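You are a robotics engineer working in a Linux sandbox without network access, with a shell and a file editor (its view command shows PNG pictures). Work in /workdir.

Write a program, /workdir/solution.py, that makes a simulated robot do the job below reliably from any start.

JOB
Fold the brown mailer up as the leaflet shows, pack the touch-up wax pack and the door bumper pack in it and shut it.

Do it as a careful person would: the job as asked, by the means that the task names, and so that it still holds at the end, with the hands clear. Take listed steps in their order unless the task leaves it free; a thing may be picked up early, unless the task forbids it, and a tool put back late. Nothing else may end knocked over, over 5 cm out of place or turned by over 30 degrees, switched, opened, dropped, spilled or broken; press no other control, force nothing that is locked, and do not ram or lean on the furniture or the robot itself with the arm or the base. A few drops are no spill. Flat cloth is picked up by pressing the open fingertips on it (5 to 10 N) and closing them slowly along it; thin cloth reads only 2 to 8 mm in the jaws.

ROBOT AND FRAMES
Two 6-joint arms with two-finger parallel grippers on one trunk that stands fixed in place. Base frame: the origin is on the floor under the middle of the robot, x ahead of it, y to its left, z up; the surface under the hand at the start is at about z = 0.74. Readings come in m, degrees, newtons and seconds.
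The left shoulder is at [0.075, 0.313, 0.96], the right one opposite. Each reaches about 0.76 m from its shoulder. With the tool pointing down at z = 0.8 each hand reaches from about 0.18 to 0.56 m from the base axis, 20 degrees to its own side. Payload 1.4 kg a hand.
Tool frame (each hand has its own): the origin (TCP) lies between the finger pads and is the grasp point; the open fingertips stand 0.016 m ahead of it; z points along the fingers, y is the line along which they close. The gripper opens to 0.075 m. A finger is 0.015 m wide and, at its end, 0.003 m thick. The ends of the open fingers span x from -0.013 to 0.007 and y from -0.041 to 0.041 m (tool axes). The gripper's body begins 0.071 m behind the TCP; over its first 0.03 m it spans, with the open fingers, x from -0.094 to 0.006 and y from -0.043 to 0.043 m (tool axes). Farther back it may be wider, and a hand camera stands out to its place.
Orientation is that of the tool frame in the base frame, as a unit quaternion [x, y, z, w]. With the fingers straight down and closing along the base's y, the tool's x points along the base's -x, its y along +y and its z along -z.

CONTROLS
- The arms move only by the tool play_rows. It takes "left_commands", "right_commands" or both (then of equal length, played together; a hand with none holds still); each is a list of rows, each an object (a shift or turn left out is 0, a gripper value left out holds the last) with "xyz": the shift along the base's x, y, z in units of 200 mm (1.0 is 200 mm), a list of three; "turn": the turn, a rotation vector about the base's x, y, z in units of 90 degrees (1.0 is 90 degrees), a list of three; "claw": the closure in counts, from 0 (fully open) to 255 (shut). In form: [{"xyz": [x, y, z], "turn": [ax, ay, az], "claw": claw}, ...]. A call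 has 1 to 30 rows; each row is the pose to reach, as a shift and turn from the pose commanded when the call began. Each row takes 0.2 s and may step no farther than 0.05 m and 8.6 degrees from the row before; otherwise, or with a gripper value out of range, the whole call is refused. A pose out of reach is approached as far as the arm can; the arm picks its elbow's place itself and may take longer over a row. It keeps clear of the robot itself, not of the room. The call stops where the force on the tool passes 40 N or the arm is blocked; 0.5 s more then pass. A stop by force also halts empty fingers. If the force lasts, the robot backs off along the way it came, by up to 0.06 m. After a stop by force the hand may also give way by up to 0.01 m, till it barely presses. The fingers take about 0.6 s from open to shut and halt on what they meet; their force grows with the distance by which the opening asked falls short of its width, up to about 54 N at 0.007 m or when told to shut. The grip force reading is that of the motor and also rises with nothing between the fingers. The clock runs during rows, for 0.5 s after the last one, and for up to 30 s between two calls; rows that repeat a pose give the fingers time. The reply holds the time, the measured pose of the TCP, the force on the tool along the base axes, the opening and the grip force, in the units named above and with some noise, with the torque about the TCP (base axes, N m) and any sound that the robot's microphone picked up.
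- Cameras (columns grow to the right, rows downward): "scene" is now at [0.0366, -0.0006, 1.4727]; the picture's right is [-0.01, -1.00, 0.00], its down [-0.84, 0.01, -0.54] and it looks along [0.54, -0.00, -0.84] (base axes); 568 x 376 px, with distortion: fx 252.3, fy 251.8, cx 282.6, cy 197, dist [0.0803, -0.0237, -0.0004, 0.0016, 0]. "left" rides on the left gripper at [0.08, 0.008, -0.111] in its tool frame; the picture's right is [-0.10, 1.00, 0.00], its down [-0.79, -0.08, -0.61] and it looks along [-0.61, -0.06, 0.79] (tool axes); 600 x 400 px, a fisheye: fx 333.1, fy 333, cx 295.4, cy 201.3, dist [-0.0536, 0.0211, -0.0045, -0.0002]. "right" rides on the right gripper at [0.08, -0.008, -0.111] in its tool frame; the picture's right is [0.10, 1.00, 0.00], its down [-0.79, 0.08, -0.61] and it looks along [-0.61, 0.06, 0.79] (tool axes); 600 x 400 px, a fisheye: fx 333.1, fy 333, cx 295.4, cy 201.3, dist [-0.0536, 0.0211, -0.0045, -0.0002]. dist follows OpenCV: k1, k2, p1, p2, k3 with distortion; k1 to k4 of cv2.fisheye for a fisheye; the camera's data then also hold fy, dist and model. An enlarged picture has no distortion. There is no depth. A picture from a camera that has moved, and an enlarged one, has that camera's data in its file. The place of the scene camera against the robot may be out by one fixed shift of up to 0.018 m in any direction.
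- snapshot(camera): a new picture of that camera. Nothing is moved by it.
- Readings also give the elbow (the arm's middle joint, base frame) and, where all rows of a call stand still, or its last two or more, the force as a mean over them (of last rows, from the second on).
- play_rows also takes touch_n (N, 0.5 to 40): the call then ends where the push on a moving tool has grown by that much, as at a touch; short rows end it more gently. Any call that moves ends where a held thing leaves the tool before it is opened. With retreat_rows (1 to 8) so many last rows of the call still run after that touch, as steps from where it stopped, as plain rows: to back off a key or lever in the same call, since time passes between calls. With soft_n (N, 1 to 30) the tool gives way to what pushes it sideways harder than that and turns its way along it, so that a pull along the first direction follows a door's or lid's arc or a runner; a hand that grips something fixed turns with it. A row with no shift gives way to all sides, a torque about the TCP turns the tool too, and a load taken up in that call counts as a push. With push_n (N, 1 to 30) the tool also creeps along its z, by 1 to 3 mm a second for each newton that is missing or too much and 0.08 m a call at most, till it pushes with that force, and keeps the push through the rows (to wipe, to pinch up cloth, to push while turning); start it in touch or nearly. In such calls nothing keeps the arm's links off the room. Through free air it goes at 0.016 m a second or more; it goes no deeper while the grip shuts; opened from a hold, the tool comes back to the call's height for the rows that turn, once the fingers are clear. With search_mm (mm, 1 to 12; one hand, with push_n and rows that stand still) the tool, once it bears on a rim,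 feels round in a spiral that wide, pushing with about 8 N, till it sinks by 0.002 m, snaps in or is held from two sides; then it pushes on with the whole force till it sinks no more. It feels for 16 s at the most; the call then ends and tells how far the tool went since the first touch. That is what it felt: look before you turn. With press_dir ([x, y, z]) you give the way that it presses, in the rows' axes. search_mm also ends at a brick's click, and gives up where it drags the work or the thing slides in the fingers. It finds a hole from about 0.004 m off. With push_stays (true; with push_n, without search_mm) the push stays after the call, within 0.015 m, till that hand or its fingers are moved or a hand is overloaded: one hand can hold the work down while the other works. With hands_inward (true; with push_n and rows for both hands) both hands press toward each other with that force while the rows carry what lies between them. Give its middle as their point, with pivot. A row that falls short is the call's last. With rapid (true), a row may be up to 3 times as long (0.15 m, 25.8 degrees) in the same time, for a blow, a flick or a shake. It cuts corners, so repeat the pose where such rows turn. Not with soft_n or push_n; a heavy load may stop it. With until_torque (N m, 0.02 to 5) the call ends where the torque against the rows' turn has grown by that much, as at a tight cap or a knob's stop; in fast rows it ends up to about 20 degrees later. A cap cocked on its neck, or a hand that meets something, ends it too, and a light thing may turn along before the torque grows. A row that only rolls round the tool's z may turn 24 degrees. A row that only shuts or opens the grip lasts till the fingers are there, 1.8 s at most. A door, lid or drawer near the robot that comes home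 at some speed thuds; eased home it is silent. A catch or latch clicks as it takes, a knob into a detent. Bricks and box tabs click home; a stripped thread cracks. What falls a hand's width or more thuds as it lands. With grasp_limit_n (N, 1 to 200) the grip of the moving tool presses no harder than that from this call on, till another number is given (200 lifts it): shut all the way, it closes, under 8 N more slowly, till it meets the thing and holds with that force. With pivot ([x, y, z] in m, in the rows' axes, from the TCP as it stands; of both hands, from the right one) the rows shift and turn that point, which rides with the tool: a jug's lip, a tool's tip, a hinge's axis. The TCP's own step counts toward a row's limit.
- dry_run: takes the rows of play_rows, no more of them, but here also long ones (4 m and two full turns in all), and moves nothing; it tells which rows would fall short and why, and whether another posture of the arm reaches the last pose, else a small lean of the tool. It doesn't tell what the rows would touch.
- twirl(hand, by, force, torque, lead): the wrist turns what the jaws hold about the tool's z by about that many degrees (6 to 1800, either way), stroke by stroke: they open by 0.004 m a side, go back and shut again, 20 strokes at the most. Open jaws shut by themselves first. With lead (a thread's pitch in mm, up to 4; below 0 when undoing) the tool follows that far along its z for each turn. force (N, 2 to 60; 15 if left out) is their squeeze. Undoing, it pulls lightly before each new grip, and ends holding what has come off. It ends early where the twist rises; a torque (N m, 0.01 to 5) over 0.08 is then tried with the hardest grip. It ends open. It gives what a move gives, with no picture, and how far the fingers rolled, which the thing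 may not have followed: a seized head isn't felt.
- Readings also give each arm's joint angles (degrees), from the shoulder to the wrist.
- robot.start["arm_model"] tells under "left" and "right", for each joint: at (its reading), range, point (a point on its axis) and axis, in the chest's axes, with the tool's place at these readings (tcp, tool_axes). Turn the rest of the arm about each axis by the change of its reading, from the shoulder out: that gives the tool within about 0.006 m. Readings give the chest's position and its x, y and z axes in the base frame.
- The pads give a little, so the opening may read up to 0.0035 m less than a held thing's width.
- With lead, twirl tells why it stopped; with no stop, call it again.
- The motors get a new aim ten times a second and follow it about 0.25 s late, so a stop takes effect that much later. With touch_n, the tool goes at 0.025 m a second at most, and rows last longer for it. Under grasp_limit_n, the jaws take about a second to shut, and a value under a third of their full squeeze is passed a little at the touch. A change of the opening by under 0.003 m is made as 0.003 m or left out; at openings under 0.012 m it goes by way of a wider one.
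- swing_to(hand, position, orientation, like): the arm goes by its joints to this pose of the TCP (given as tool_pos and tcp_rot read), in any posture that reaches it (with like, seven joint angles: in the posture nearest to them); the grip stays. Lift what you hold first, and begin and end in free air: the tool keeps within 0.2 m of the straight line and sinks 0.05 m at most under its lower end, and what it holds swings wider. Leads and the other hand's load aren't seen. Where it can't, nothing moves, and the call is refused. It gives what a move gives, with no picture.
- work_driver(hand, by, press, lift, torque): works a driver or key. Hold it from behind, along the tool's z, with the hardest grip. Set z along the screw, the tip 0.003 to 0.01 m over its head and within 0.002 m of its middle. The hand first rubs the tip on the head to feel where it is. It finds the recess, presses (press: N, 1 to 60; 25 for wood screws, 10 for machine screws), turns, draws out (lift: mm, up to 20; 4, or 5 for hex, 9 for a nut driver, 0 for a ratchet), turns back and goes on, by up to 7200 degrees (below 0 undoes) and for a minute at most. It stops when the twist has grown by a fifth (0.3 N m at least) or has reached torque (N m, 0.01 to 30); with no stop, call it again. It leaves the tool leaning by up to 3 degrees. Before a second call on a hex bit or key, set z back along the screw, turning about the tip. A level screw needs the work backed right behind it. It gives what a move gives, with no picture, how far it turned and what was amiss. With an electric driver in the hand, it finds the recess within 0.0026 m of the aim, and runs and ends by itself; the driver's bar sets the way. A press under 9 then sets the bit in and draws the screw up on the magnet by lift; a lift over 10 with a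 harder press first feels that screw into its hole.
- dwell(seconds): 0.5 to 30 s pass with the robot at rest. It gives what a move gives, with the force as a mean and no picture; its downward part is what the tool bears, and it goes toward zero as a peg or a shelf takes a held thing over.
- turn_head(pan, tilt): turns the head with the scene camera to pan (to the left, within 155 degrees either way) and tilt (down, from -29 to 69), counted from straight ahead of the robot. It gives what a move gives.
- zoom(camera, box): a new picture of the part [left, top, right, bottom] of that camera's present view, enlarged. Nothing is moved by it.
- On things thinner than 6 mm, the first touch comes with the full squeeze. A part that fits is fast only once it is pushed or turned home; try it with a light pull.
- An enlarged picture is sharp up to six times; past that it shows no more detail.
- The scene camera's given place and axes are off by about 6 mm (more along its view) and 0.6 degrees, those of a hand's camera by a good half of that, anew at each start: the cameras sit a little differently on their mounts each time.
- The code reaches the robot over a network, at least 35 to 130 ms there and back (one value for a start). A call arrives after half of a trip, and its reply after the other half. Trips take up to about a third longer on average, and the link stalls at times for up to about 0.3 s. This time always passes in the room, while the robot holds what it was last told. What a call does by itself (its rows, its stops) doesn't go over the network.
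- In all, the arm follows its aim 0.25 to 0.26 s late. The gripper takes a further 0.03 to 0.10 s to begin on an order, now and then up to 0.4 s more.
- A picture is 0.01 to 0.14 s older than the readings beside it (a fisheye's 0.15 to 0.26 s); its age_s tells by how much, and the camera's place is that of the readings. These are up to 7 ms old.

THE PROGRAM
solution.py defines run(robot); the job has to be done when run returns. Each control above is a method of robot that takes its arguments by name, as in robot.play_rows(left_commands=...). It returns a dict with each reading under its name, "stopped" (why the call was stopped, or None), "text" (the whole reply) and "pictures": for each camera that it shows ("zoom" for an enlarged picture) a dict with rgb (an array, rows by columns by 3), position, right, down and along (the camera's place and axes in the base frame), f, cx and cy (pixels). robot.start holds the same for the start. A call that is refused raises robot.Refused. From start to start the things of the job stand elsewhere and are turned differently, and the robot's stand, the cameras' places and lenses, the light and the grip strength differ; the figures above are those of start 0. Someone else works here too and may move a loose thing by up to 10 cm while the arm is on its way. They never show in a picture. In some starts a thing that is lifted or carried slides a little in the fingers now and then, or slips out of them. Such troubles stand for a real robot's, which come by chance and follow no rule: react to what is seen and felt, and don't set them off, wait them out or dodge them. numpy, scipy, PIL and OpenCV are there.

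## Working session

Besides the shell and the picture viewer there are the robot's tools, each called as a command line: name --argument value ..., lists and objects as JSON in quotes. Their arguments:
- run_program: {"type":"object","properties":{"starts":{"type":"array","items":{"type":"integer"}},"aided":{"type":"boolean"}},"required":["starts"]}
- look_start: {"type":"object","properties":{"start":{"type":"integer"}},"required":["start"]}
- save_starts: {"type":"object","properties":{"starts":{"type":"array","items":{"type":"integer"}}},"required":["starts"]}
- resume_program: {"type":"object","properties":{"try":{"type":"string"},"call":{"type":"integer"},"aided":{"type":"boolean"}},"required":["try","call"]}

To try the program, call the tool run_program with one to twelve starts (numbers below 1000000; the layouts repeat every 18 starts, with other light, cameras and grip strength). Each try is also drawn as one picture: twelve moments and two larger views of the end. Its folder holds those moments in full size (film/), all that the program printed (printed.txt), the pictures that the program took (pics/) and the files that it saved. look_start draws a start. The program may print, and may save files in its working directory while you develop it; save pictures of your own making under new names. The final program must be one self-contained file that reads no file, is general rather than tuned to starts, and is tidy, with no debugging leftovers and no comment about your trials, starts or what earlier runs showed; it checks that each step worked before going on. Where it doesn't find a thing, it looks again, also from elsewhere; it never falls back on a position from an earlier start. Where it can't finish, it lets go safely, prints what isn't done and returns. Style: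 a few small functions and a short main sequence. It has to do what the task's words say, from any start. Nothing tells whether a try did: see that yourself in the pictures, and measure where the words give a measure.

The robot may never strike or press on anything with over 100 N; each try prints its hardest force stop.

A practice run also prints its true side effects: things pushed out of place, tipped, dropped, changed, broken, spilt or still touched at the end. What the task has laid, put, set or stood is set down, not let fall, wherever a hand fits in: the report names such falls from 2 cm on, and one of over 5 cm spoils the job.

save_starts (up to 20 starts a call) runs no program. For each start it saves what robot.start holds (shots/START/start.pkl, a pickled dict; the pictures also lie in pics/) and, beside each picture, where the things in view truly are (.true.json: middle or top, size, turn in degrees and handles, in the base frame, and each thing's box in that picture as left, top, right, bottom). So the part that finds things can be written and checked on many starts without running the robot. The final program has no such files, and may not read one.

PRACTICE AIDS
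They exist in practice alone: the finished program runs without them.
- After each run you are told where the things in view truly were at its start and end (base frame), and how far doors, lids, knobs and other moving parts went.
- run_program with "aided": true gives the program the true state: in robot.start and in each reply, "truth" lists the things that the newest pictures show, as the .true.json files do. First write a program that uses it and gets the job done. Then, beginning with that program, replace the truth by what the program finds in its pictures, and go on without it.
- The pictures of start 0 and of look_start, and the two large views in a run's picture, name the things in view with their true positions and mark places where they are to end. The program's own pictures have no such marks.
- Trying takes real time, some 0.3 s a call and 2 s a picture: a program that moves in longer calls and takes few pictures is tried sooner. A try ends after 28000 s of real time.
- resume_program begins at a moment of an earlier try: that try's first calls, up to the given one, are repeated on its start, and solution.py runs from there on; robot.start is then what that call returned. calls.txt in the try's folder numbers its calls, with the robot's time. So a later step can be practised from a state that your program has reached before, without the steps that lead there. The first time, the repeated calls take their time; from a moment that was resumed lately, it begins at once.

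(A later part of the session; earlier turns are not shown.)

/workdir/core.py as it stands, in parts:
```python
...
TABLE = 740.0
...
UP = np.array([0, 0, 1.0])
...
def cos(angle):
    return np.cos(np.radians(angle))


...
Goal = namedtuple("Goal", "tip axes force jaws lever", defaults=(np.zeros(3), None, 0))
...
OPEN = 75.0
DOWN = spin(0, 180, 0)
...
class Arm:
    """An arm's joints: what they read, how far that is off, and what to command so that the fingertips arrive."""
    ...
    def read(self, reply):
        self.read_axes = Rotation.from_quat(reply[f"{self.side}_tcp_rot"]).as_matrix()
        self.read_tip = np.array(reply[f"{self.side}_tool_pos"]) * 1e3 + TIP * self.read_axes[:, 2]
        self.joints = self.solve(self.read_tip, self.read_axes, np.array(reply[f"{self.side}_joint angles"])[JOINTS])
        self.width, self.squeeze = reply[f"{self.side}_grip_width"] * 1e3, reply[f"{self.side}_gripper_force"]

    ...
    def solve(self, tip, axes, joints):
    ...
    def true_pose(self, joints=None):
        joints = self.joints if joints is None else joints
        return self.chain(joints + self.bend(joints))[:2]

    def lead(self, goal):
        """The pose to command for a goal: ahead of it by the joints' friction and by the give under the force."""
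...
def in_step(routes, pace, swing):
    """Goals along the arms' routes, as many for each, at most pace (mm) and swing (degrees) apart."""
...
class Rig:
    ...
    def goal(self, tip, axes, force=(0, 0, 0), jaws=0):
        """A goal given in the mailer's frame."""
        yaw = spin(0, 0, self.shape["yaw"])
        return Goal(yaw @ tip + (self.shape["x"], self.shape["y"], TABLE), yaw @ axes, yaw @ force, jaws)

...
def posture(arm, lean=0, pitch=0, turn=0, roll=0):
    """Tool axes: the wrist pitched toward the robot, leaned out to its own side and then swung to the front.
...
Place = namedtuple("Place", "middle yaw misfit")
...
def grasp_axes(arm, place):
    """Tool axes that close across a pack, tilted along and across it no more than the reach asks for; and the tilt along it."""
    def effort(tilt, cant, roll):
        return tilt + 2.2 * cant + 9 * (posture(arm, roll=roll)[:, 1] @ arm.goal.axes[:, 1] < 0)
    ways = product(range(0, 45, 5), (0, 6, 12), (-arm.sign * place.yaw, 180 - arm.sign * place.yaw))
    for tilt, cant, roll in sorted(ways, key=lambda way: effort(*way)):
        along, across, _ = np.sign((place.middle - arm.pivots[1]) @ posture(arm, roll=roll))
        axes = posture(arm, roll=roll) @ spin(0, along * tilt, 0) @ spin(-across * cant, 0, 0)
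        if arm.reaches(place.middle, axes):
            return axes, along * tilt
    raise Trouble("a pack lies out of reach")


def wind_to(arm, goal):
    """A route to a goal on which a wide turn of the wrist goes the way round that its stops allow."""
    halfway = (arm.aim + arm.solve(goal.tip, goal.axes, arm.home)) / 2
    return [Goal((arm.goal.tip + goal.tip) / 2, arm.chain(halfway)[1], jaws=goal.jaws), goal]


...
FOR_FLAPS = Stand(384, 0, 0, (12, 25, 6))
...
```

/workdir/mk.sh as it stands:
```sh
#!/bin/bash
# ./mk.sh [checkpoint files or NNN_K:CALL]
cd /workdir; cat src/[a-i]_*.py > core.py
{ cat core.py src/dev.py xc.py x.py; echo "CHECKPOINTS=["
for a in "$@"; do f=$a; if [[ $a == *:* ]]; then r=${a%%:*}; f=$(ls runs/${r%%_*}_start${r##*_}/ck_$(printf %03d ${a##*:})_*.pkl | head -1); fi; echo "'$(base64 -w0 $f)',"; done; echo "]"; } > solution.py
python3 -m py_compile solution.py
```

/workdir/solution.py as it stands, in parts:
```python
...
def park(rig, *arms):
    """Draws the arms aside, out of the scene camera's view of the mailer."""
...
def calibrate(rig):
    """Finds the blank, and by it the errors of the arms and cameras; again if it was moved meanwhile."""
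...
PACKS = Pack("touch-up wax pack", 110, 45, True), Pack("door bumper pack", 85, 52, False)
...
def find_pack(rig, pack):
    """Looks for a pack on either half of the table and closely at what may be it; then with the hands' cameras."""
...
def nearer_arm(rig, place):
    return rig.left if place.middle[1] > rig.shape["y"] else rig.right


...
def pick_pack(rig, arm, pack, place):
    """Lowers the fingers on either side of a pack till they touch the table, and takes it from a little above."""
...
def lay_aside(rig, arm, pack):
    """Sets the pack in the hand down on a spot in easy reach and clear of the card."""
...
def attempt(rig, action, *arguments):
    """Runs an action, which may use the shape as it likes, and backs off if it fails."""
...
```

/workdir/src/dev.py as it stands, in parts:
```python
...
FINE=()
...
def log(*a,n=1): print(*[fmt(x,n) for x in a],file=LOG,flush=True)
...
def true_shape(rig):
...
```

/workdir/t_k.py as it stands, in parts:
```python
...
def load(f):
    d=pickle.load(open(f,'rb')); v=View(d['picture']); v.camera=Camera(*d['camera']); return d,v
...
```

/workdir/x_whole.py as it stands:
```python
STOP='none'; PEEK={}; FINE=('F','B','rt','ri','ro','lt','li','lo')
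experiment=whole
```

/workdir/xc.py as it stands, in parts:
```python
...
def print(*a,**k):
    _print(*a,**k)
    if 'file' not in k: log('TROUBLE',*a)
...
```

```bash
cd /workdir && cat src/dev.py; cat xc.py | head -60; sed -n 1,60p src/e_steps.py
```

```text
# ================================================================ DEV
import pickle, base64, traceback, time
SHORT={'front wall':'F','back wall':'B','left front ear':'lfe','right front ear':'rfe','left back ear':'lbe','right back ear':'rbe','left outer wall':'lo','left wall top':'lt','left inner wall':'li','right outer wall':'ro','right wall top':'rt','right inner wall':'ri','lid':'L','left lid wing':'lw','right lid wing':'rw','tuck flap':'T'}
FINE=()
LOG=open('log.txt','w'); REC=[]; PICS=[]
def fmt(x,n=0):
    if isinstance(x,(np.ndarray,list,tuple)): return ' '.join(fmt(v,n) for v in x)
    if isinstance(x,(float,np.floating)): return '%.*f'%(n,x)
    return str(x)
def log(*a,n=1): print(*[fmt(x,n) for x in a],file=LOG,flush=True)
_call=Rig.call
def call(rig,name,**k):
    r=_call(rig,name,**k); rig.n=getattr(rig,'n',0)+1
    extra=[l for l in r['text'].split('\n') if l.strip() and not l.startswith(('left_','right_','time','chest','head','taken')) and 'joints allow' not in l and 'its own' not in l and 'stops so far' not in l]
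    if r['stopped'] or extra: log(rig.n,name,r['stopped'],str(extra)[-260:])
    if r.get('truth') and r.get('pictures'): rig.truth={t['name']:t for t in r['truth']}
    if name in('play_rows','dwell'):
        rig.last={k:v for k,v in r.items() if k not in('text','truth','pictures')}
        REC.append(dict(n=rig.n,r=rig.last,arms={a.side:dict(q=a.joints,aim=a.aim,drift=a.drift,cmd=tuple(a.command)[:2],goal=tuple(a.goal)) for a in rig.arms if a.side+'_commands' in k}))
    return r
Rig.call=call
def true_shape(rig):
    T=getattr(rig,'truth',{}); m=T.get('brown mailer'); s={k:T['brown mailer '+k]['now'] for k in SHORT if 'brown mailer '+k in T}
    if m: s.update(x=m['centre'][0]*1e3,y=m['centre'][1]*1e3,yaw=(m['yaw']+270)%360-180,tilt=m['tilt'],z=m['centre'][2]*1e3)
    def slope(*names):
        for n in names:
            t=T.get('brown mailer '+n)
            if t and m:
                a=np.array(t['axis'])*(1 if n.startswith('left') else -1)*(-1 if 'front' in n else 1); u=spin(0,0,s['yaw'])@(-1 if 'front' in n else 1,0,0)
                return float(np.degrees(np.arctan2(a[2],a@u)))
    for k,names in ('back wall',('left back ear','right back ear')),('front wall',('left front ear','right front ear')):
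        if k not in s and slope(*names) is not None: s[k]=slope(*names)
    w=slope('left lid wing','right lid wing')
    if 'lid' not in s and w is not None and 'back wall' in s: s['lid']=(w-s['back wall']+90)%360-90
    return s
def tlog(rig,tag=''):
    s=true_shape(rig)
    log(rig.n,tag,'TRUE',[s.get(k,'?') for k in('x','y','yaw')],'tilt %s z %s'%(s['tilt'],s['z']) if s.get('tilt') or s.get('z',0)>742.5 else '',' '.join(('%s=%.1f' if v in FINE else '%s=%.0f')%(v,s[k]) for k,v in SHORT.items() if abs(s.get(k,0))>=1),n=0)
def peek(rig,tag='',at=(0,0,30),half=130):
    c=rig.goal(np.array(at,float),DOWN).tip
    v=scene_view(rig,[c+(0,half,0),c-(0,half,0)],0); tlog(rig,tag); PICS.append((rig.n,tag,dict(rig.shape),true_shape(rig),tuple(v.camera))); return v
def show(rig,arm,tag=''):
    Y=spin(0,0,rig.shape['yaw']); t,R=arm.true_pose()
    log(rig.n,tag,arm.side[0],'tip',fmt(rig.place_of(arm),1),'err',fmt((t-arm.goal.tip)@Y,1),'rot',fmt(turn_between(arm.goal.axes,R)@Y,1),'F',fmt(np.array(rig.last[arm.side+'_force'])@Y),'w',fmt(arm.width,1),'g%.0f'%arm.squeeze)
def follow(rig):
    """take the mailer's pose from the truth, as a change since calibration"""
    s=true_shape(rig); a,b=rig.anchor; d=b['yaw']-a['yaw']; p=spin(0,0,d)@[s['x']-a['x'],s['y']-a['y'],0]
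    rig.shape.update(x=b['x']+p[0],y=b['y']+p[1],yaw=s['yaw']+d)
def save(rig,name):
    d={k:v for k,v in rig.__dict__.items() if k!='robot'}
    o=rig.overview; d['overview']=({k:v for k,v in o.picture.items() if k!='rgb'},o.colours.shape,tuple(o.camera))
    d['arms']=[{**a.__dict__,'mount':tuple(a.mount),'goal':tuple(a.goal),'command':tuple(a.command)} for a in rig.arms]; del d['left'],d['right']
    pickle.dump(d,open('ck_%s.pkl'%name,'wb')); log('==',name)
def load(robot,blob):
    d=pickle.loads(base64.b64decode(blob)); rig=Rig.__new__(Rig); rig.clicks=0; rig.__dict__.update(d); rig.robot=robot; arms=[]
    for s in d['arms']:
        a=Arm.__new__(Arm); a.__dict__.update(s); a.goal=Goal(*s['goal']); a.jaws=s.get('jaws',30); a.adrift=s.get('adrift',True); a.tilt=s.get('tilt',0); a.command=Goal(*s['command']); a.mount=Camera(*s.get('mount',(0,0))); arms.append(a)
    rig.arms=rig.left,rig.right=tuple(arms); p,sh,cam=d['overview']
    rig.overview=View({**p,'rgb':np.zeros(sh,np.uint8)}); rig.overview.camera=Camera(*cam)
    for s in SIDES: rig.shape.setdefault(s+' tabs',rig.shape[s+' inner wall']>95)
    return rig
def run(robot):
    near=sorted((abs(pickle.loads(base64.b64decode(b))['last']['time']-robot.start.get('time',0)),b) for b in CHECKPOINTS)
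    rig=load(robot,near[0][1]) if near and robot.start.get('time',1)>0.5 else Rig(robot)
    if near: log('time gap',near[0][0],'time' in robot.start)
    try: experiment(rig)
    except Exception: log(traceback.format_exc()[-700:])
    pickle.dump((REC,PICS),open('rec.pkl','wb'))
_survey=survey
def diffs(rig):
    s=true_shape(rig); out=''
    if 'x' in s and hasattr(rig,'anchor'):
        keep=dict(rig.shape); follow(rig); t=rig.shape; rig.shape=keep
        out='d(%+.0f %+.0f %+.1f)'%tuple(keep[k]-t[k] for k in('x','y','yaw'))+(' tilt%s'%s['tilt'] if s['tilt']>1 else '')
    for k,v in SHORT.items():
        a,b=rig.shape[k],s.get(k)
        if abs(a)>=1 or abs(b or 0)>=1: out+=' %s=%.0f'%(v,a)+('' if b is None else '/%.0f'%b if abs(a-b)>3 else '.')
    return '%.0f %.0f %.0f '%tuple(rig.shape[k] for k in('x','y','yaw'))+out
_shape_view=shape_view
def shape_view(rig,*a):
    rig.lastview=_shape_view(rig,*a); return rig.lastview
def survey(rig,outcomes=({},),worked=(),slip=7):
    before=dict(rig.shape)
    try: _survey(rig,outcomes,worked,slip)
    finally:
        v=rig.__dict__.pop('lastview',rig.overview)
        log(rig.n,'SV',diffs(rig),'ag %.2f'%np.divide(*agreement(v,rig.shape)))
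        pickle.dump(dict(picture=v.picture,camera=tuple(v.camera),before=before,shape=dict(rig.shape),outcomes=outcomes,worked=list(worked),slip=slip,truth=true_shape(rig)),open('sv_%03d.pkl'%rig.n,'wb'))
_attempt=attempt; NOW=['']
def attempt(rig,action,*arguments):
    name=action.__name__+''.join('_'+(a.side[0] if isinstance(a,Arm) else a.name[0]) for a in arguments if isinstance(a,(Arm,Pack)))
    if action.__name__==STOP: raise SystemExit
    rig.__dict__.pop('lastview',0); save(rig,'%03d_%s'%(rig.n,name)); NOW[0]=action.__name__
    try: return _attempt(rig,action,*arguments)
    finally: NOW[0]=''
_move=Rig.move
def move(rig,routes,*a,**k):
    try: _move(rig,routes,*a,**k)
    finally:
        f=traceback.extract_stack()[-2]
        if NOW[0]:
            for arm in routes:
                if not(f.name=='push_along' and arm is not [*routes][0]): show(rig,arm,'%s:%d'%(f.name,f.lineno))
        if NOW[0] in PEEK and f.name in PEEK[NOW[0]]: peek(rig,f.name,(0,0,60),170)
Rig.move=move
_packs_in=packs_in
def packs_in(view,pack,*a):
    r=_packs_in(view,pack,*a); log('  pack_in',pack.name,[tuple(f) for f in r]); return r
_lies=lies_in_box
def lies_in_box(rig,pack,level):
    r=_lies(rig,pack,level)
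    if r and pack.name not in rig.packed: rig.packed.append(pack.name)
    return r
_print=print
def print(*a,**k):
    _print(*a,**k)
    if 'file' not in k: log('TROUBLE',*a)
def whole(rig):
    global stow_pack,lies_in_box,bring_to
    try:
        if not hasattr(rig,'anchor'):
            calibrate(rig); rig.anchor=(true_shape(rig),dict(rig.shape)); rig.packed=[]; tlog(rig,'cal')
        if not hasattr(rig,'near'): clear_table(rig); rig.near=1
        fold_box(rig)
        if len(rig.packed)<2:
            if rig.packed: stow_pack(rig,PACKS[1],CARD+PACK_HEIGHT)
            else: fill_box(rig)
        if rig.shape['tuck flap']>35: rig.shape.update({'left lid wing':max(86,rig.shape['left lid wing']),'right lid wing':max(86,rig.shape['right lid wing'])})


# ---------------------------------------------------------------- moving and holding the mailer

def on_table(shape, point):
    return spin(0, 0, shape["yaw"]) @ point + (shape["x"], shape["y"], TABLE)


def outreach(arm, tip):
    """How far a place is from an arm's shoulder, seen from above."""
    return np.linalg.norm((tip - arm.pivots[0])[:2])


def sliding_spots(rig, target):
    """A spot on the card for each hand: far apart, and in easy reach before and after the slide."""
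    def strain(arm, spot):
        places = [on_table(shape, spot) for shape in (rig.shape, target)]
        return max(max(0, 3 * (280 - tip[0]), outreach(arm, tip) - 510, -arm.sign * tip[1]) for tip in places)
    spots = [(0, 195), (0, 125), (30, 125)] + ([(-88, 118), (88, 118), (185, 108)] if rig.shape["back wall"] < 10 else [])
    pairs = [(np.array([*a, CARD]), np.array([b[0], -b[1], CARD])) for a in spots for b in spots]
    best = max(pairs, key=lambda pair: np.linalg.norm(pair[0] - pair[1]) - 5 * sum(map(strain, rig.arms, pair)))
    return dict(zip(rig.arms, best))


def slide(rig, target):
    """Presses a fingertip on either side of the mailer and slides it to the target x, y and yaw."""
    start, target = rig.shape, {**rig.shape, **target}
    stages = [{name: start[name] + part * (target[name] - start[name]) for name in ("x", "y", "yaw")}
              for part in np.linspace(0, 1, 7)]
    routes = {}
    for arm, spot in sliding_spots(rig, target).items():
        tips = [on_table(stage, spot) for stage in stages]
        pulls = 4 * unit(np.gradient(tips, axis=0)) - 8 * UP
        route = [(tips[0] + 70 * UP, 0 * UP), (tips[0] + 10 * UP, 0 * UP), (tips[0], -8 * UP), *zip(tips, pulls)]
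        routes[arm] = [Goal(tip, posture(arm, 15, np.clip((outreach(arm, tip) - 400) / 6, 0, 25), -10), force, 0) for tip, force in route]
    rig.move({arm: route[:1] for arm, route in routes.items()})
    rig.move({arm: route[1:] for arm, route in routes.items()}, 7)
    let_go(rig, *rig.arms)


def let_go(rig, *arms, lift=90, opening=30):
    """Eases the fingertips' push off where they stand, opens them if they pinch, and draws them back."""
    def route(arm):
        tip, axes, jaws = arm.true_pose()[0], arm.goal.axes, opening * (arm.width > 1)
        return [Goal(tip, axes, -5 * UP), *[Goal(tip + 2 * UP, axes, jaws=jaws)] * 3, Goal(tip - lift * axes[:, 2], axes)]
    rig.move({arm: route(arm) for arm in arms}, 12)


def hold(rig, arm, spot, axes, force=(0, 0, -20)):
    """Presses the card to the table with a fingertip."""
    rig.move({arm: [rig.goal((*spot, 110), axes)]})
    rig.move({arm: [rig.goal((*spot, 14), axes)]}, 15)
    rig.move({arm: [rig.goal((*spot, CARD), axes, push) for push in (0 * UP, -8 * UP, force)]}, 4)


def on_flap(rig, name, angle, reach, along, behind=0):
    """In the mailer's frame: the point so far from a flap's crease, along it and behind it, with the flap at an angle."""
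    _, hinge, outward, _ = PANELS[name]
    axes, origin = panel_frames({**rig.shape, name: angle, "x": 0, "y": 0, "yaw": 0})[name]
    return origin + axes @ (hinge + reach * outward + along * abs(outward[[1, 0, 2]]) - behind * UP) - TABLE * UP
```

save_starts --starts '[98]'

```text
shots/98: start.pkl, pics/000_scene.true.json, pics/000_right.true.json, pics/000_left.true.json
```

```bash
cd /workdir && sed -n 335,448p runs/145_start98/calls.txt | awk '{printf "%s:%s:%s ", $1,$2,substr($4,1,4)}'; echo; ls runs/145_start98/pics | tail -40; grep -n "def attempt" -A32 core.py; grep -n "def back_off" -A22 core.py; grep -n "def park" -A16 core.py; grep -n "def draw_back" -A10 core.py
```

```text
335:779.6:play 336:781.6:play 337:783.4:play 338:786.6:play 339:786.7:zoom 340:791.1:play 341:793.1:play 342:795.4:play 343:797.8:play 344:801.0:play 345:805.3:play 346:805.4:zoom 347:805.9:zoom 348:806.0:zoom 349:807.9:play 350:808.0:snap 351:810.6:play 352:812.0:play 353:813.4:play 354:817.4:play 355:818.4:play 356:822.4:play 357:826.1:play 358:830.2:play 359:831.6:play 360:834.6:play 361:836.6:play 362:840.6:play 363:840.7:zoom 364:841.0:zoom 365:841.1:zoom 366:841.2:zoom 367:841.3:zoom 368:845.0:play 369:845.0:snap 370:848.6:play 371:849.6:play 372:850.4:play 373:851.2:play 374:852.0:play 375:852.8:play 376:853.6:play 377:854.5:play 378:855.3:play 379:856.1:play 380:856.9:play 381:857.7:play 382:858.9:play 383:859.7:play 384:860.5:play 385:861.3:play 386:862.1:play 387:863.0:play 388:863.8:play 389:864.6:play 390:865.4:play 391:867.0:play 392:867.8:play 393:869.5:play 394:870.3:play 395:872.0:play 396:872.8:play 397:873.6:play 398:874.4:play 399:876.6:play 400:877.4:swin 401:877.5:zoom 402:877.7:zoom 403:877.9:zoom 404:878.0:zoom 405:878.1:zoom 406:881.7:play 407:881.8:snap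 408:885.4:play 409:886.4:play 410:887.3:play 411:888.1:play 412:889.0:play 413:889.8:play 414:890.6:play 415:891.6:play 416:892.5:play 417:893.4:play 418:894.2:play 419:895.0:play 420:895.9:play 421:896.8:play 422:897.6:play 423:898.5:play 424:899.3:play 425:900.1:play 426:900.9:play 427:901.7:play 428:902.5:play 429:903.3:play 430:905.0:play 431:905.8:play 432:907.5:play 433:908.3:play 434:909.9:play 435:910.7:play 436:911.5:play 437:912.3:play 438:914.5:play 439:915.3:swin 440:915.4:zoom 441:915.7:zoom 442:915.8:zoom 443:915.9:zoom 444:916.0:zoom 445:919.6:play 446:919.7:snap 447:923.1:play 448:924.1:play 
498_right.json
498_right.png
568_zoom.json
568_zoom.png
569_zoom.json
569_zoom.png
570_zoom.json
570_zoom.png
571_zoom.json
571_zoom.png
572_zoom.json
572_zoom.png
574_right.json
574_right.png
649_zoom.json
649_zoom.png
650_zoom.json
650_zoom.png
651_zoom.json
651_zoom.png
652_zoom.json
652_zoom.png
653_zoom.json
653_zoom.png
655_right.json
655_right.png
669_zoom.json
669_zoom.png
670_zoom.json
670_zoom.png
691_zoom.json
691_zoom.png
711_zoom.json
711_zoom.png
719_zoom.json
719_zoom.png
732_zoom.json
732_zoom.png
752_zoom.json
752_zoom.png
1489:def attempt(rig, action, *arguments):
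1490-    """Runs an action, which may use the shape as it likes, and backs off if it fails."""
1491-    before = dict(rig.shape)
1492-    try:
1493-        return action(rig, *arguments)
1494-    except Trouble as trouble:
1495-        print(f"{action.__name__}: {trouble}")
1496-        back_off(rig)
1497-    finally:
1498-        rig.shape = before
1499-
1500-
1501-def bring_to(rig, stand):
1502-    """Moves the mailer till it is near the x, y and yaw at which the next step is in reach."""
1503-    target = dict(zip(("x", "y", "yaw"), stand))
1504-    for _ in range(2 * TRIES):
1505-        misses = np.array([target[name] - rig.shape[name] for name in target])
1506-        if (abs(misses) < stand.slack).all():
1507-            return
1508-        attempt(rig, carry_box if rig.shape["front wall"] > 60 else slide, target)
1509-        ways = [dict(zip(target, stand[:3] - short * misses)) for short in (0.1, 0.4, 1)]
1510-        survey(rig, ways, slip=12)
1511-    raise Trouble("the mailer won't be moved into reach")
1512-
1513-
1514-def fold(rig, action, arms, stand, creases, failures=()):
1515-    """Repeats an action till its creases are seen bent far enough. Each crease has its least and its usual angle."""
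1516-    for tries in range(TRIES + 1):
1517-        if all(rig.shape[name] >= least for name, (least, _) in creases.items()):
1518-            return
1519-        if tries < TRIES:
1520-            bring_to(rig, stand)
1521-            certain = attempt(rig, action, *arms)
1470:def back_off(rig):
1471-    """Lets go of whatever the hands hold or press, setting a pack down first; the higher hand makes way for the other."""
1472-    for arm in sorted(rig.arms, key=lambda arm: -arm.true_pose()[0][2]):
1473-        for _ in range(3):
1474-            with suppress(Trouble):
1475-                for pack in PACKS:
1476-                    if holds(arm, pack):
1477-                        draw_back(rig, arm)
1478-                        lay_aside(rig, arm, pack)
1479-                if arm.true_pose()[0][2] < TABLE + 200 or abs(arm.true_pose()[0][1]) < 300:
1480-                    let_go(rig, arm, opening=OPEN)
1481-                break
1482-        else:
1483-            rig.call("play_rows", **{f"{arm.side}_commands": [{"claw": 0}]})
1484-        if arm.true_pose()[0][2] > TABLE + 75:
1485-            with suppress(Trouble):
1486-                park(rig, arm)
1487-
1488-
1489-def attempt(rig, action, *arguments):
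1490-    """Runs an action, which may use the shape as it likes, and backs off if it fails."""
1491-    before = dict(rig.shape)
1492-    try:
659:def park(rig, *arms):
660-    """Draws the arms aside, out of the scene camera's view of the mailer."""
661-    goals = {arm: Goal(np.array([270, arm.sign * 420, 950.0]), DOWN) for arm in arms or rig.arms}
662-    for pace in 30, 15:
663-        with suppress(Trouble):
664-            rig.move({arm: [goal] for arm, goal in goals.items()}, pace)
665-            break
666-    for arm, goal in goals.items():
667-        if arm.adrift or np.linalg.norm(arm.true_pose()[0] - goal.tip) > 15:
668-            rig.swing(arm, goal)
669-
670-
671-def shape_view(rig, shapes, margin):
672-    points = np.vstack([placed_marks(shape, rig.overview.camera.origin).points for shape in shapes])
673-    return scene_view(rig, points, margin)
674-
675-
952:def draw_back(rig, arm, distance=80):
953-    """Draws the fingers back along their length."""
954-    rig.move({arm: [arm.goal._replace(tip=arm.goal.tip - distance * arm.goal.axes[:, 2], force=0 * UP)]}, 15)
955-
956-
957-def enter(rig, arm, goal, distance=80):
958-    """Brings the fingers to a goal along their length."""
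959-    rig.move({arm: [goal._replace(tip=goal.tip - distance * goal.axes[:, 2], force=0 * UP)]})
960-    rig.move({arm: [goal]}, 12)
961-
962-
```

```bash
cd /workdir && cat > t98.py <<'E'
import pickle, numpy as np, json, glob
from core import *
np.set_printoptions(precision=1,suppress=True,linewidth=150)
st=pickle.load(open('shots/98/start.pkl','rb'))
arm=Arm('right',st)
print(arm.limits.T, arm.home)
for f in sorted(glob.glob('runs/145_start98/pics/*_right.json'))[-7:]:
    j=json.load(open(f)); R=np.array([j['right'],j['down'],j['along']]).T
    print(f[-16:], np.array(j['position'])*1e3, j['along'], j['right'])
for yaw in 72,74,76,78,80:
  for prev in (posture(arm,0,16,0,90),DOWN):
    arm.goal=Goal(arm.goal.tip,prev)
    pl=Place(np.array([568,-398,TABLE+9.]),yaw,0)
    axes,t=grasp_axes(arm,pl)
    print(yaw,t,axes[:,2].round(2)*100,axes[:,0].round(2)*100,[arm.solve(pl.middle-d*axes[:,2],axes,arm.home) for d in (75,0)])
E
python3 t98.py; grep -n "out of reach" runs/1[34]*/log.txt | cut -c1-330 | head -20
```

```text
[[-148.  -88.    2.  -88.    2. -118.]
 [ 173.  118.  175.   88.  178.  118.]] [-42.4   5.   91.9  82.6  90.7 -42.2]
s/054_right.json [ 412.9 -271.2  883. ] [-0.0505, 0.9764, -0.2096] [-0.9932, -0.0711, -0.0923]
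s/056_right.json [ 300.4 -171.   904.8] [0.0655, 0.8959, -0.4394] [-0.945, -0.0857, -0.3156]
s/419_right.json [ 533.5 -469.6  953.8] [0.1815, 0.561, -0.8077] [-0.981, 0.1606, -0.1089]
s/458_right.json [ 533.3 -468.   953.8] [0.1831, 0.559, -0.8086] [-0.9804, 0.1652, -0.1078]
s/498_right.json [ 532.6 -468.9  954.5] [0.1828, 0.5608, -0.8075] [-0.9807, 0.1622, -0.1095]
s/574_right.json [ 531.5 -468.   954.6] [0.1873, 0.5606, -0.8066] [-0.9799, 0.1644, -0.1133]
s/655_right.json [ 532.7 -467.3  954.6] [0.1833, 0.5599, -0.808] [-0.9806, 0.1632, -0.1093]
72 -0.0 [ 10.  -3. -99.] [-31. -95.  -0.] [array([ -5.5,  56.4,  53.6,  64.1,  91.3, -77.6]), array([ -5.7,  63.8,  56.7,  53.6,  91.3, -77.8])]
72 -0.0 [ 10.  -3. -99.] [-31. -95.  -0.] [array([ -5.5,  56.4,  53.6,  64.1,  91.3, -77.6]), array([ -5.7,  63.8,  56.7,  53.6,  91.3, -77.8])]
74 -0.0 [ 10.  -3. -99.] [-28. -96.  -0.] [array([ -5.6,  55.8,  54.7,  63.6,  91.1, -79.7]), array([ -5.7,  63.3,  57.8,  53.1,  91.1, -79.8])]
74 -0.0 [ 10.  -3. -99.] [-28. -96.  -0.] [array([ -5.6,  55.8,  54.7,  63.6,  91.1, -79.7]), array([ -5.7,  63.3,  57.8,  53.1,  91.1, -79.8])]
76 -0.0 [ 10.  -3. -99.] [-24. -97.  -0.] [array([ -5.7,  55.3,  55.7,  63.1,  90.9, -81.7]), array([ -5.8,  62.8,  58.7,  52.6,  90.8, -81.9])]
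76 -0.0 [ 10.  -3. -99.] [-24. -97.  -0.] [array([ -5.7,  55.3,  55.7,  63.1,  90.9, -81.7]), array([ -5.8,  62.8,  58.7,  52.6,  90.8, -81.9])]
78 -0.0 [ 10.  -2. -99.] [-21. -98.  -0.] [array([ -5.7,  54.8,  56.7,  62.6,  90.6, -83.8]), array([ -5.8,  62.3,  59.7,  52.1,  90.6, -83.9])]
78 -0.0 [ 10.  -2. -99.] [-21. -98.  -0.] [array([ -5.7,  54.8,  56.7,  62.6,  90.6, -83.8]), array([ -5.8,  62.3,  59.7,  52.1,  90.6, -83.9])]
80 -0.0 [ 10.  -2. -99.] [-17. -98.  -0.] [array([ -5.8,  54.2,  57.7,  62.1,  90.4, -85.9]), array([ -5.9,  61.8,  60.6,  51.6,  90.4, -85.9])]
80 -0.0 [ 10.  -2. -99.] [-17. -98.  -0.] [array([ -5.8,  54.2,  57.7,  62.1,  90.4, -85.9]), array([ -5.9,  61.8,  60.6,  51.6,  90.4, -85.9])]
runs/136_start87/log.txt:27:172 play_rows None ['right hand out of reach, approached as far as the arm can: row 4 (row 4: joint 4 at its end (1 is at the shoulder); short by 0.007 m and 0.0 degrees)']
runs/136_start87/log.txt:28:173 play_rows None ['right hand out of reach, approached as far as the arm can: row 1 (row 1: joint 4 at its end (1 is at the shoulder); short by 0.018 m and 0.0 degrees)']
runs/136_start87/log.txt:30:TROUBLE crack_front_wall: a move was cut short (out of reach)
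runs/136_start87/log.txt:31:174 play_rows None ['right hand out of reach, approached as far as the arm can: row 5 (row 5: joint 4 at its end (1 is at the shoulder); short by 0.012 m and 1.0 degrees)']
runs/136_start87/log.txt:32:175 play_rows None ['right hand out of reach, approached as far as the arm can: row 1 (row 1: joint 4 at its end (1 is at the shoulder); short by 0.018 m and 1.0 degrees)']
runs/136_start87/log.txt:34:176 play_rows None ['right hand out of reach, approached as far as the arm can: row 5 (row 5: joint 4 at its end (1 is at the shoulder); short by 0.011 m and 1.0 degrees)']
runs/136_start87/log.txt:35:177 play_rows None ['right hand out of reach, approached as far as the arm can: row 1 (row 1: joint 4 at its end (1 is at the shoulder); short by 0.019 m and 1.0 degrees)']
runs/136_start87/log.txt:37:178 play_rows None ['right hand out of reach, approached as far as the arm can: row 5 (row 5: joint 4 at its end (1 is at the shoulder); short by 0.01 m and 1.0 degrees)']
runs/136_start87/log.txt:38:179 play_rows None ['right hand out of reach, approached as far as the arm can: row 1 (row 1: joint 4 at its end (1 is at the shoulder); short by 0.017 m and 1.0 degrees)']
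runs/136_start87/log.txt:68:208 play_rows None ['right hand out of reach, approached as far as the arm can: row 5 (row 5: joint 4 at its end (1 is at the shoulder); short by 0.013 m and 0.0 degrees)']
runs/136_start87/log.txt:69:209 play_rows None ['right hand out of reach, approached as far as the arm can: row 1 (row 1: joint 4 at its end (1 is at the shoulder); short by 0.023 m and 1.0 degrees)']
runs/136_start87/log.txt:71:TROUBLE crack_front_wall: a move was cut short (out of reach)
runs/136_start87/log.txt:72:210 play_rows None ['right hand out of reach, approached as far as the arm can: row 5 (row 5: joint 4 at its end (1 is at the shoulder); short by 0.009 m and 1.0 degrees)']
runs/136_start87/log.txt:73:211 play_rows None ['right hand out of reach, approached as far as the arm can: row 1 (row 1: joint 4 at its end (1 is at the shoulder); short by 0.021 m and 1.0 degrees)']
runs/136_start87/log.txt:75:212 play_rows None ['right hand out of reach, approached as far as the arm can: row 5 (row 5: joint 4 at its end (1 is at the shoulder); short by 0.01 m and 1.0 degrees)']
runs/136_start87/log.txt:76:213 play_rows None ['right hand out of reach, approached as far as the arm can: row 1 (row 1: joint 4 at its end (1 is at the shoulder); short by 0.018 m and 0.0 degrees)']
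runs/136_start87/log.txt:78:214 play_rows None ['right hand out of reach, approached as far as the arm can: row 5 (row 5: joint 4 at its end (1 is at the shoulder); short by 0.012 m and 1.0 degrees)']
runs/136_start87/log.txt:79:215 play_rows None ['right hand out of reach, approached as far as the arm can: row 1 (row 1: joint 4 at its end (1 is at the shoulder); short by 0.019 m and 0.0 degrees)']
runs/136_start87/log.txt:101:239 play_rows None ['right hand out of reach, approached as far as the arm can: row 5 (row 5: joint 4 at its end (1 is at the shoulder); short by 0.015 m and 0.0 degrees)']
runs/136_start87/log.txt:102:240 play_rows None ['right hand out of reach, approached as far as the arm can: row 1 (row 1: joint 4 at its end (1 is at the shoulder); short by 0.026 m and 1.0 degrees)']
```

```bash
cd /workdir && cat > x.py <<'E'
STOP='none'; PEEK={}; FINE=()
_ga=grasp_axes
def grasp_axes(arm,place):
    a,t=_ga(arm,place); log('  grasp',place.middle,place.yaw,'tilt',t,'z',a[:,2]*100,'x',a[:,0]*100,'q',arm.solve(place.middle,a,arm.home),'aim',arm.aim,n=0); return a,t
def experiment(rig):
    calibrate(rig); rig.anchor=(true_shape(rig),dict(rig.shape)); rig.packed=[]
    park(rig)
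    def tryp(rig,pack):
        place=find_pack(rig,pack); arm=nearer_arm(rig,place); pick_pack(rig,arm,pack,place); lay_aside(rig,arm,pack); return True
    for _ in range(2):
        if attempt(rig,tryp,PACKS[1]): break
E
./mk.sh; ls -la solution.py
```

```text
-rw-r--r-- 1 agent agent 89574 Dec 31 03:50 solution.py
```

run_program --starts '[98]' --aided true

```text
start 98: the program ran to its end; ended at 92 s after 66 calls; force stops 0; side effects: none; picture: runs/147_start98/film.png
truly, at the start (base frame, m): brown mailer middle [0.453, -0.1, 0.741], turned -120.0 degrees; touch-up wax pack middle [0.571, 0.252, 0.749], turned -66.0 degrees; brown mailer inside top [0.457, -0.102, 0.743], turned -120.0 degrees; door bumper pack middle [0.568, -0.398, 0.749], turned -104.0 degrees; cabinet hinge carton middle [0.47, 0.78, 0.832], turned 180.0 degrees; black bar pull middle [0.631, 0.7, 0.825], turned -95.0 degrees; brown mailer right inner wall middle [0.357, -0.268, 0.741], turned to 0.0 degrees (shut 90.0, open 0.0); brown mailer right wall top middle [0.374, -0.239, 0.741], turned to 0.0 degrees (shut 90.0, open 0.0); brown mailer right outer wall middle [0.391, -0.208, 0.741], turned to -0.0 degrees (shut 90.0, open 0.0); brown mailer right back ear middle [0.471, -0.243, 0.741], turned to 0.0 degrees (shut 90.0, open 0.0); brown mailer right front ear middle [0.321, -0.157, 0.741], turned to -0.0 degrees (shut 90.0, open 0.0)
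truly, at the end (base frame, m): brown mailer middle [0.453, -0.1, 0.741], turned -120.0 degrees; touch-up wax pack middle [0.571, 0.252, 0.749], turned -66.0 degrees; brown mailer inside top [0.457, -0.102, 0.743], turned -120.0 degrees; door bumper pack middle [0.39, -0.411, 0.749], turned 0.0 degrees; brown mailer right inner wall middle [0.357, -0.268, 0.741], turned to 0.0 degrees (shut 90.0, open 0.0); brown mailer right wall top middle [0.374, -0.239, 0.741], turned to 0.0 degrees (shut 90.0, open 0.0); brown mailer right back ear middle [0.471, -0.243, 0.741], turned to 0.0 degrees (shut 90.0, open 0.0); brown mailer right outer wall middle [0.391, -0.208, 0.741], turned to -0.0 degrees (shut 90.0, open 0.0); brown mailer right lid wing middle [0.553, -0.278, 0.741], turned to 0.0 degrees (shut 90.0, open 0.0); brown mailer right front ear middle [0.321, -0.157, 0.741], turned to -0.0 degrees (shut 90.0, open 0.0); brown mailer back wall middle [0.53, -0.144, 0.741], turned to -0.0 degrees (shut 90.0, open 0.0); brown mailer lid middle [0.605, -0.187, 0.741], turned to -0.0 degrees (shut 90.0, open 0.0); brown mailer tuck flap middle [0.676, -0.228, 0.741], turned to -0.0 degrees (shut 90.0, open 0.0); brown mailer front wall middle [0.377, -0.056, 0.741], turned to 0.0 degrees (shut 90.0, open 0.0); brown mailer left lid wing middle [0.657, -0.096, 0.741], turned to 0.0 degrees (shut 90.0, open 0.0); brown mailer left back ear middle [0.586, -0.043, 0.741], turned to 0.0 degrees (shut 90.0, open 0.0)
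truly, parts that move: brown mailer right inner wall turns from 90 (shut) to 0 (open) degrees: 0 at the start, 0 to 0 on the way, 0 at the end; brown mailer right wall top turns from 90 (shut) to 0 (open) degrees: 0 at the start, 0 to 0 on the way, 0 at the end; brown mailer right outer wall turns from 90 (shut) to 0 (open) degrees: -0 at the start, -0 to -0 on the way, -0 at the end; brown mailer right back ear turns from 90 (shut) to 0 (open) degrees: 0 at the start, 0 to 0 on the way, 0 at the end; brown mailer right front ear turns from 90 (shut) to 0 (open) degrees: -0 at the start, -0 to -0 on the way, -0 at the end; brown mailer right lid wing turns from 90 (shut) to 0 (open) degrees: 0 at the start, 0 to 0 on the way, 0 at the end; brown mailer back wall turns from 90 (shut) to 0 (open) degrees: -0 at the start, -0 to -0 on the way, -0 at the end; brown mailer front wall turns from 90 (shut) to 0 (open) degrees: 0 at the start, 0 to 0 on the way, 0 at the end
```

```bash
cd /workdir && cp old/v145/core.py solution.py; cut -c1-260 runs/147_start98/log.txt | tail -40
```

```text
51 SV 449 -99 -30  ag 0.18
== 052_tryp_d
  pack_in door bumper pack 
  pack_in door bumper pack 561.8 -397.7 749.0 76 2.1
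  pack_in door bumper pack 561.4 -397.6 749.0 76 2.2
  grasp 561 -398 749 76 tilt 0 z 0 0 -100 x 24 97 0 q -16 68 49 64 90 88 aim -25 4 103 73 92 -24
56 look_closely:1264 r tip 246.7 -202.5 84.9 err -0.0 -0.5 0.9 rot 0.2 0.0 -0.1 F -6 -3 -1 w 75.0 g0
  pack_in door bumper pack 563.0 -395.2 749.0 76 1.8
  grasp 563 -395 749 76 tilt 0 z 0 0 -100 x 24 97 0 q -16 68 48 64 90 88 aim -16 66 35 79 92 90
  grasp 563 -395 749 76 tilt 0 z 0 0 -100 x 24 97 0 q -16 68 48 64 90 88 aim -16 66 35 79 92 90
58 pick_pack:1280 r tip 246.4 -198.1 10.1 err -0.5 1.0 1.1 rot 0.2 -0.2 0.0 F 1 -0 1 w 75.0 g0
59 pick_pack:1283 r tip 243.1 -199.3 -0.7 err -3.9 -0.2 3.3 rot -0.1 0.8 0.0 F 4 1 6 w 74.7 g0
60 pick_pack:1284 r tip 242.9 -198.1 1.3 err -4.1 1.0 -4.0 rot -0.0 0.7 0.0 F 0 -0 -3 w 75.0 g0
61 pick_pack:1285 r tip 246.2 -197.2 6.6 err -0.7 1.9 1.3 rot 0.4 0.2 -0.1 F 3 0 1 w 50.7 g12
62 carry_pack:1290 r tip 242.3 -198.1 12.9 err -4.6 1.1 -8.4 rot -0.0 1.2 -0.0 F -1 -0 -3 w 50.7 g12
63 carry_pack:1290 r tip 94.7 -302.7 32.5 err -1.2 0.7 -2.5 rot 0.0 0.5 0.2 F 8 1 -3 w 50.7 g12
64 lay_aside:1307 r tip 95.8 -302.4 7.9 err -0.1 1.0 3.9 rot 0.2 -0.1 0.2 F 0 -1 5 w 50.7 g11
65 release_pack:1296 r tip 93.9 -303.2 3.2 err -2.0 0.2 -0.8 rot -0.1 0.5 0.4 F 3 -0 2 w 59.7 g0
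66 draw_back:954 r tip 94.5 -302.3 82.6 err -1.4 1.1 -1.4 rot -0.0 0.4 0.3 F 0 -0 -4 w 59.7 g0
```

```bash
cd /workdir && ls shots | tr '\n' ' '; cat > t98.py <<'E'
import pickle, numpy as np, json, glob, sys, os
from multiprocessing import Pool
import core
from core import *
np.set_printoptions(precision=0,suppress=True,linewidth=150)
st=pickle.load(open('shots/98/start.pkl','rb'))
def walk(arm,route,pace=30):
    worst=0; q0=None
    for g in in_step({arm:[arm.goal,*route]},pace,5.5)[arm]:
        arm.lead(g); q=arm.aim
        over=max((q-arm.limits[:,1]).max(),(arm.limits[:,0]-q).max()); miss=np.linalg.norm(arm.true_pose(q)[0]-g.tip)
        if max(over,miss/4)>worst: worst,q0=max(over,miss/4),q
    return worst,q0
def case(a):
    x,y,yaw,seed=a; r=np.random.default_rng(seed)
    arm=Arm('right' if y<0 else 'left',st); arm.aim=arm.home; arm.lead(Goal(np.array([270,arm.sign*420,950.]),DOWN))
    noisy=lambda s,t: Place(np.array([x,y,TABLE+9.])+(*r.normal(size=2)*s,0),(yaw+r.normal()*t)%180,0)
    place=noisy(5,2); out=[]
    try:
        for k in range(4):
            axes,_=grasp_axes(arm,place)
            out.append(('look%d'%k,*walk(arm,wind_to(arm,Goal(place.middle-75*axes[:,2],axes,jaws=OPEN)))))
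            place=noisy(2,1)
            if grasp_axes(arm,place)[0][:,1]@axes[:,1]>cos(18): break
        else: return a,[('flipflop',99,None)]
        axes,t=grasp_axes(arm,place)
        out.append(('pick',*walk(arm,[Goal(place.middle+30*UP,axes),Goal(place.middle,axes),Goal(place.middle+16*UP,axes)])))
        if abs(t)<=10:
            out.append(('carry',*walk(arm,wind_to(arm,Goal(np.array([FOR_FLAPS[0]-5,FOR_FLAPS[1]+arm.sign*260,TABLE+30]),posture(arm,0,16,0,90))))))
    except Trouble as e: return a,[(str(e),99,None)]
    return a,out
if __name__=='__main__':
    P=set()
    for f in glob.glob('shots/*/pics/000_scene.true.json'):
        j=json.load(open(f)); j=j if isinstance(j,list) else j.get('things',j)
        for t in j:
            if t['name'].endswith(' pack'): P.add((round(t['centre'][0]*1e3),round(t['centre'][1]*1e3),round(t['yaw'])%180))
    P=sorted(P); print(len(P),P)
    cases=[(*p,s) for p in P for s in range(8)]
    r=np.random.default_rng(1)
    moved=[(round(p[0]+r.uniform(-60,60)),round(p[1]+r.uniform(-60,60)),round(r.uniform(0,180)),s) for p in P for s in range(12)]
    for name,cs in ('layouts',cases),('moved',moved):
        res=Pool(os.cpu_count()).map(case,cs)
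        print(name,len(res),'second looks',sum(any(o[0]=='look1' for o in out) for a,out in res))
        for a,out in res:
            bad=[o for o in out if o[1]>2]
            if bad: print(' ',a,[(o[0],round(o[1]),o[2]) for o in bad])
E
nproc; time OMP_NUM_THREADS=1 python3 t98.py
```

```text
0 1 10 11 12 13 14 15 16 17 2 3 4 5 6 7 8 9 98 2
36 [(352, -286, 44), (375, 379, 165), (393, -366, 134), (396, 398, 86), (411, 267, 41), (434, 258, 93), (443, 440, 72), (446, -473, 178), (446, 342, 31), (447, 283, 17), (457, -430, 15), (457, 304, 56), (463, 400, 107), (466, -354, 37), (469, -270, 146), (470, -278, 114), (473, 249, 162), (478, 242, 40), (482, -433, 128), (491, 249, 37), (493, -341, 10), (494, 355, 70), (495, -310, 9), (502, 408, 146), (507, -299, 75), (508, -324, 108), (513, -408, 157), (524, 394, 113), (526, 365, 117), (527, -211, 29), (547, -296, 51), (553, -285, 124), (554, 341, 12), (560, -247, 70), (568, -398, 76), (571, 252, 114)]
layouts 288 second looks 1
  (571, 252, 114, 6) [('look1', 24, array([-0., 76., 27., 89., 83., 22.]))]
moved 432 second looks 3
  (566, -313, 104, 9) [('look1', 6490, array([   3.,   79.,   28., 6578.,   91.,  -42.])), ('pick', 6460, array([   4.,   58.,   51., 6548.,   90., -100.])), ('carry', 6444, array([   5.,   52.,   72., 6532.,   90.,  -97.]))]
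  (564, -193, 110, 6) [('look1', 7210, array([  16.,   79.,   27., 7298.,   89.,  -57.])), ('pick', 7184, array([  19.,   63.,   42., 7272.,   95.,  -92.])), ('carry', 7166, array([  20.,   56.,   66., 7254.,   99.,  -88.]))]
  (563, -280, 76, 9) [('look1', 4325, array([  -1.,   77.,   27., 4413.,   88.,   31.])), ('pick', 4299, array([  -2.,   57.,   54., 4387.,   90.,  102.])), ('carry', 4292, array([  -2.,   58.,   59., 4380.,   90.,   97.]))]
real	0m27.466s
user	0m50.303s
sys	0m0.092s
```

```bash
cd /workdir && python3 - <<'E'
p='src/g_pack.py'; s=open(p).read()
old='''    """Tool axes that close across a pack, tilted along and across it no more than the reach asks for; and the tilt along it."""
    def effort(tilt, cant, roll):
        return tilt + 2.2 * cant + 9 * (posture(arm, roll=roll)[:, 1] @ arm.goal.axes[:, 1] < 0)
'''
new='''    """Tool axes that close across a pack, tilted along and across it no more than the reach asks for; and the tilt along it.

    With the hand already over the pack, a half turn of the wrist is the last resort: a stretched arm has no room for it.
    """
    def effort(tilt, cant, roll):
        return tilt + 2.2 * cant + half_turn * (posture(arm, roll=roll)[:, 1] @ arm.goal.axes[:, 1] < 0)
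    half_turn = 70 if np.linalg.norm(place.middle - arm.goal.tip) < 150 else 9
'''
assert old in s; open(p,'w').write(s.replace(old,new))
E
cp x_whole.py x.py; ./mk.sh; cp old/v145/core.py solution.py
sed -i 's/for s in range(8)\]/for s in range(30)]/; s/for s in range(12)\]/for s in range(40)]/; s/len(P),P)/len(P))/' t98.py
time OMP_NUM_THREADS=1 python3 t98.py; diff old/v145/core.py core.py
```

```text
36
layouts 1080 second looks 0
moved 1440 second looks 0
1234c1234,1237
<     """Tool axes that close across a pack, tilted along and across it no more than the reach asks for; and the tilt along it."""
---
>     """Tool axes that close across a pack, tilted along and across it no more than the reach asks for; and the tilt along it.
> 
>     With the hand already over the pack, a half turn of the wrist is the last resort: a stretched arm has no room for it.
>     """
1236c1239,1240
<         return tilt + 2.2 * cant + 9 * (posture(arm, roll=roll)[:, 1] @ arm.goal.axes[:, 1] < 0)
---
>         return tilt + 2.2 * cant + half_turn * (posture(arm, roll=roll)[:, 1] @ arm.goal.axes[:, 1] < 0)
>     half_turn = 70 if np.linalg.norm(place.middle - arm.goal.tip) < 150 else 9
real	1m24.925s
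user	2m35.417s
sys	0m0.087s
```

```bash
cd /workdir && mkdir -p old/v148 && cp core.py old/v148/ && cp -r src old/v148/ && cp core.py solution.py && python3 -m py_compile solution.py && grep -c "DEV\|open(" solution.py
```

```text
0
```

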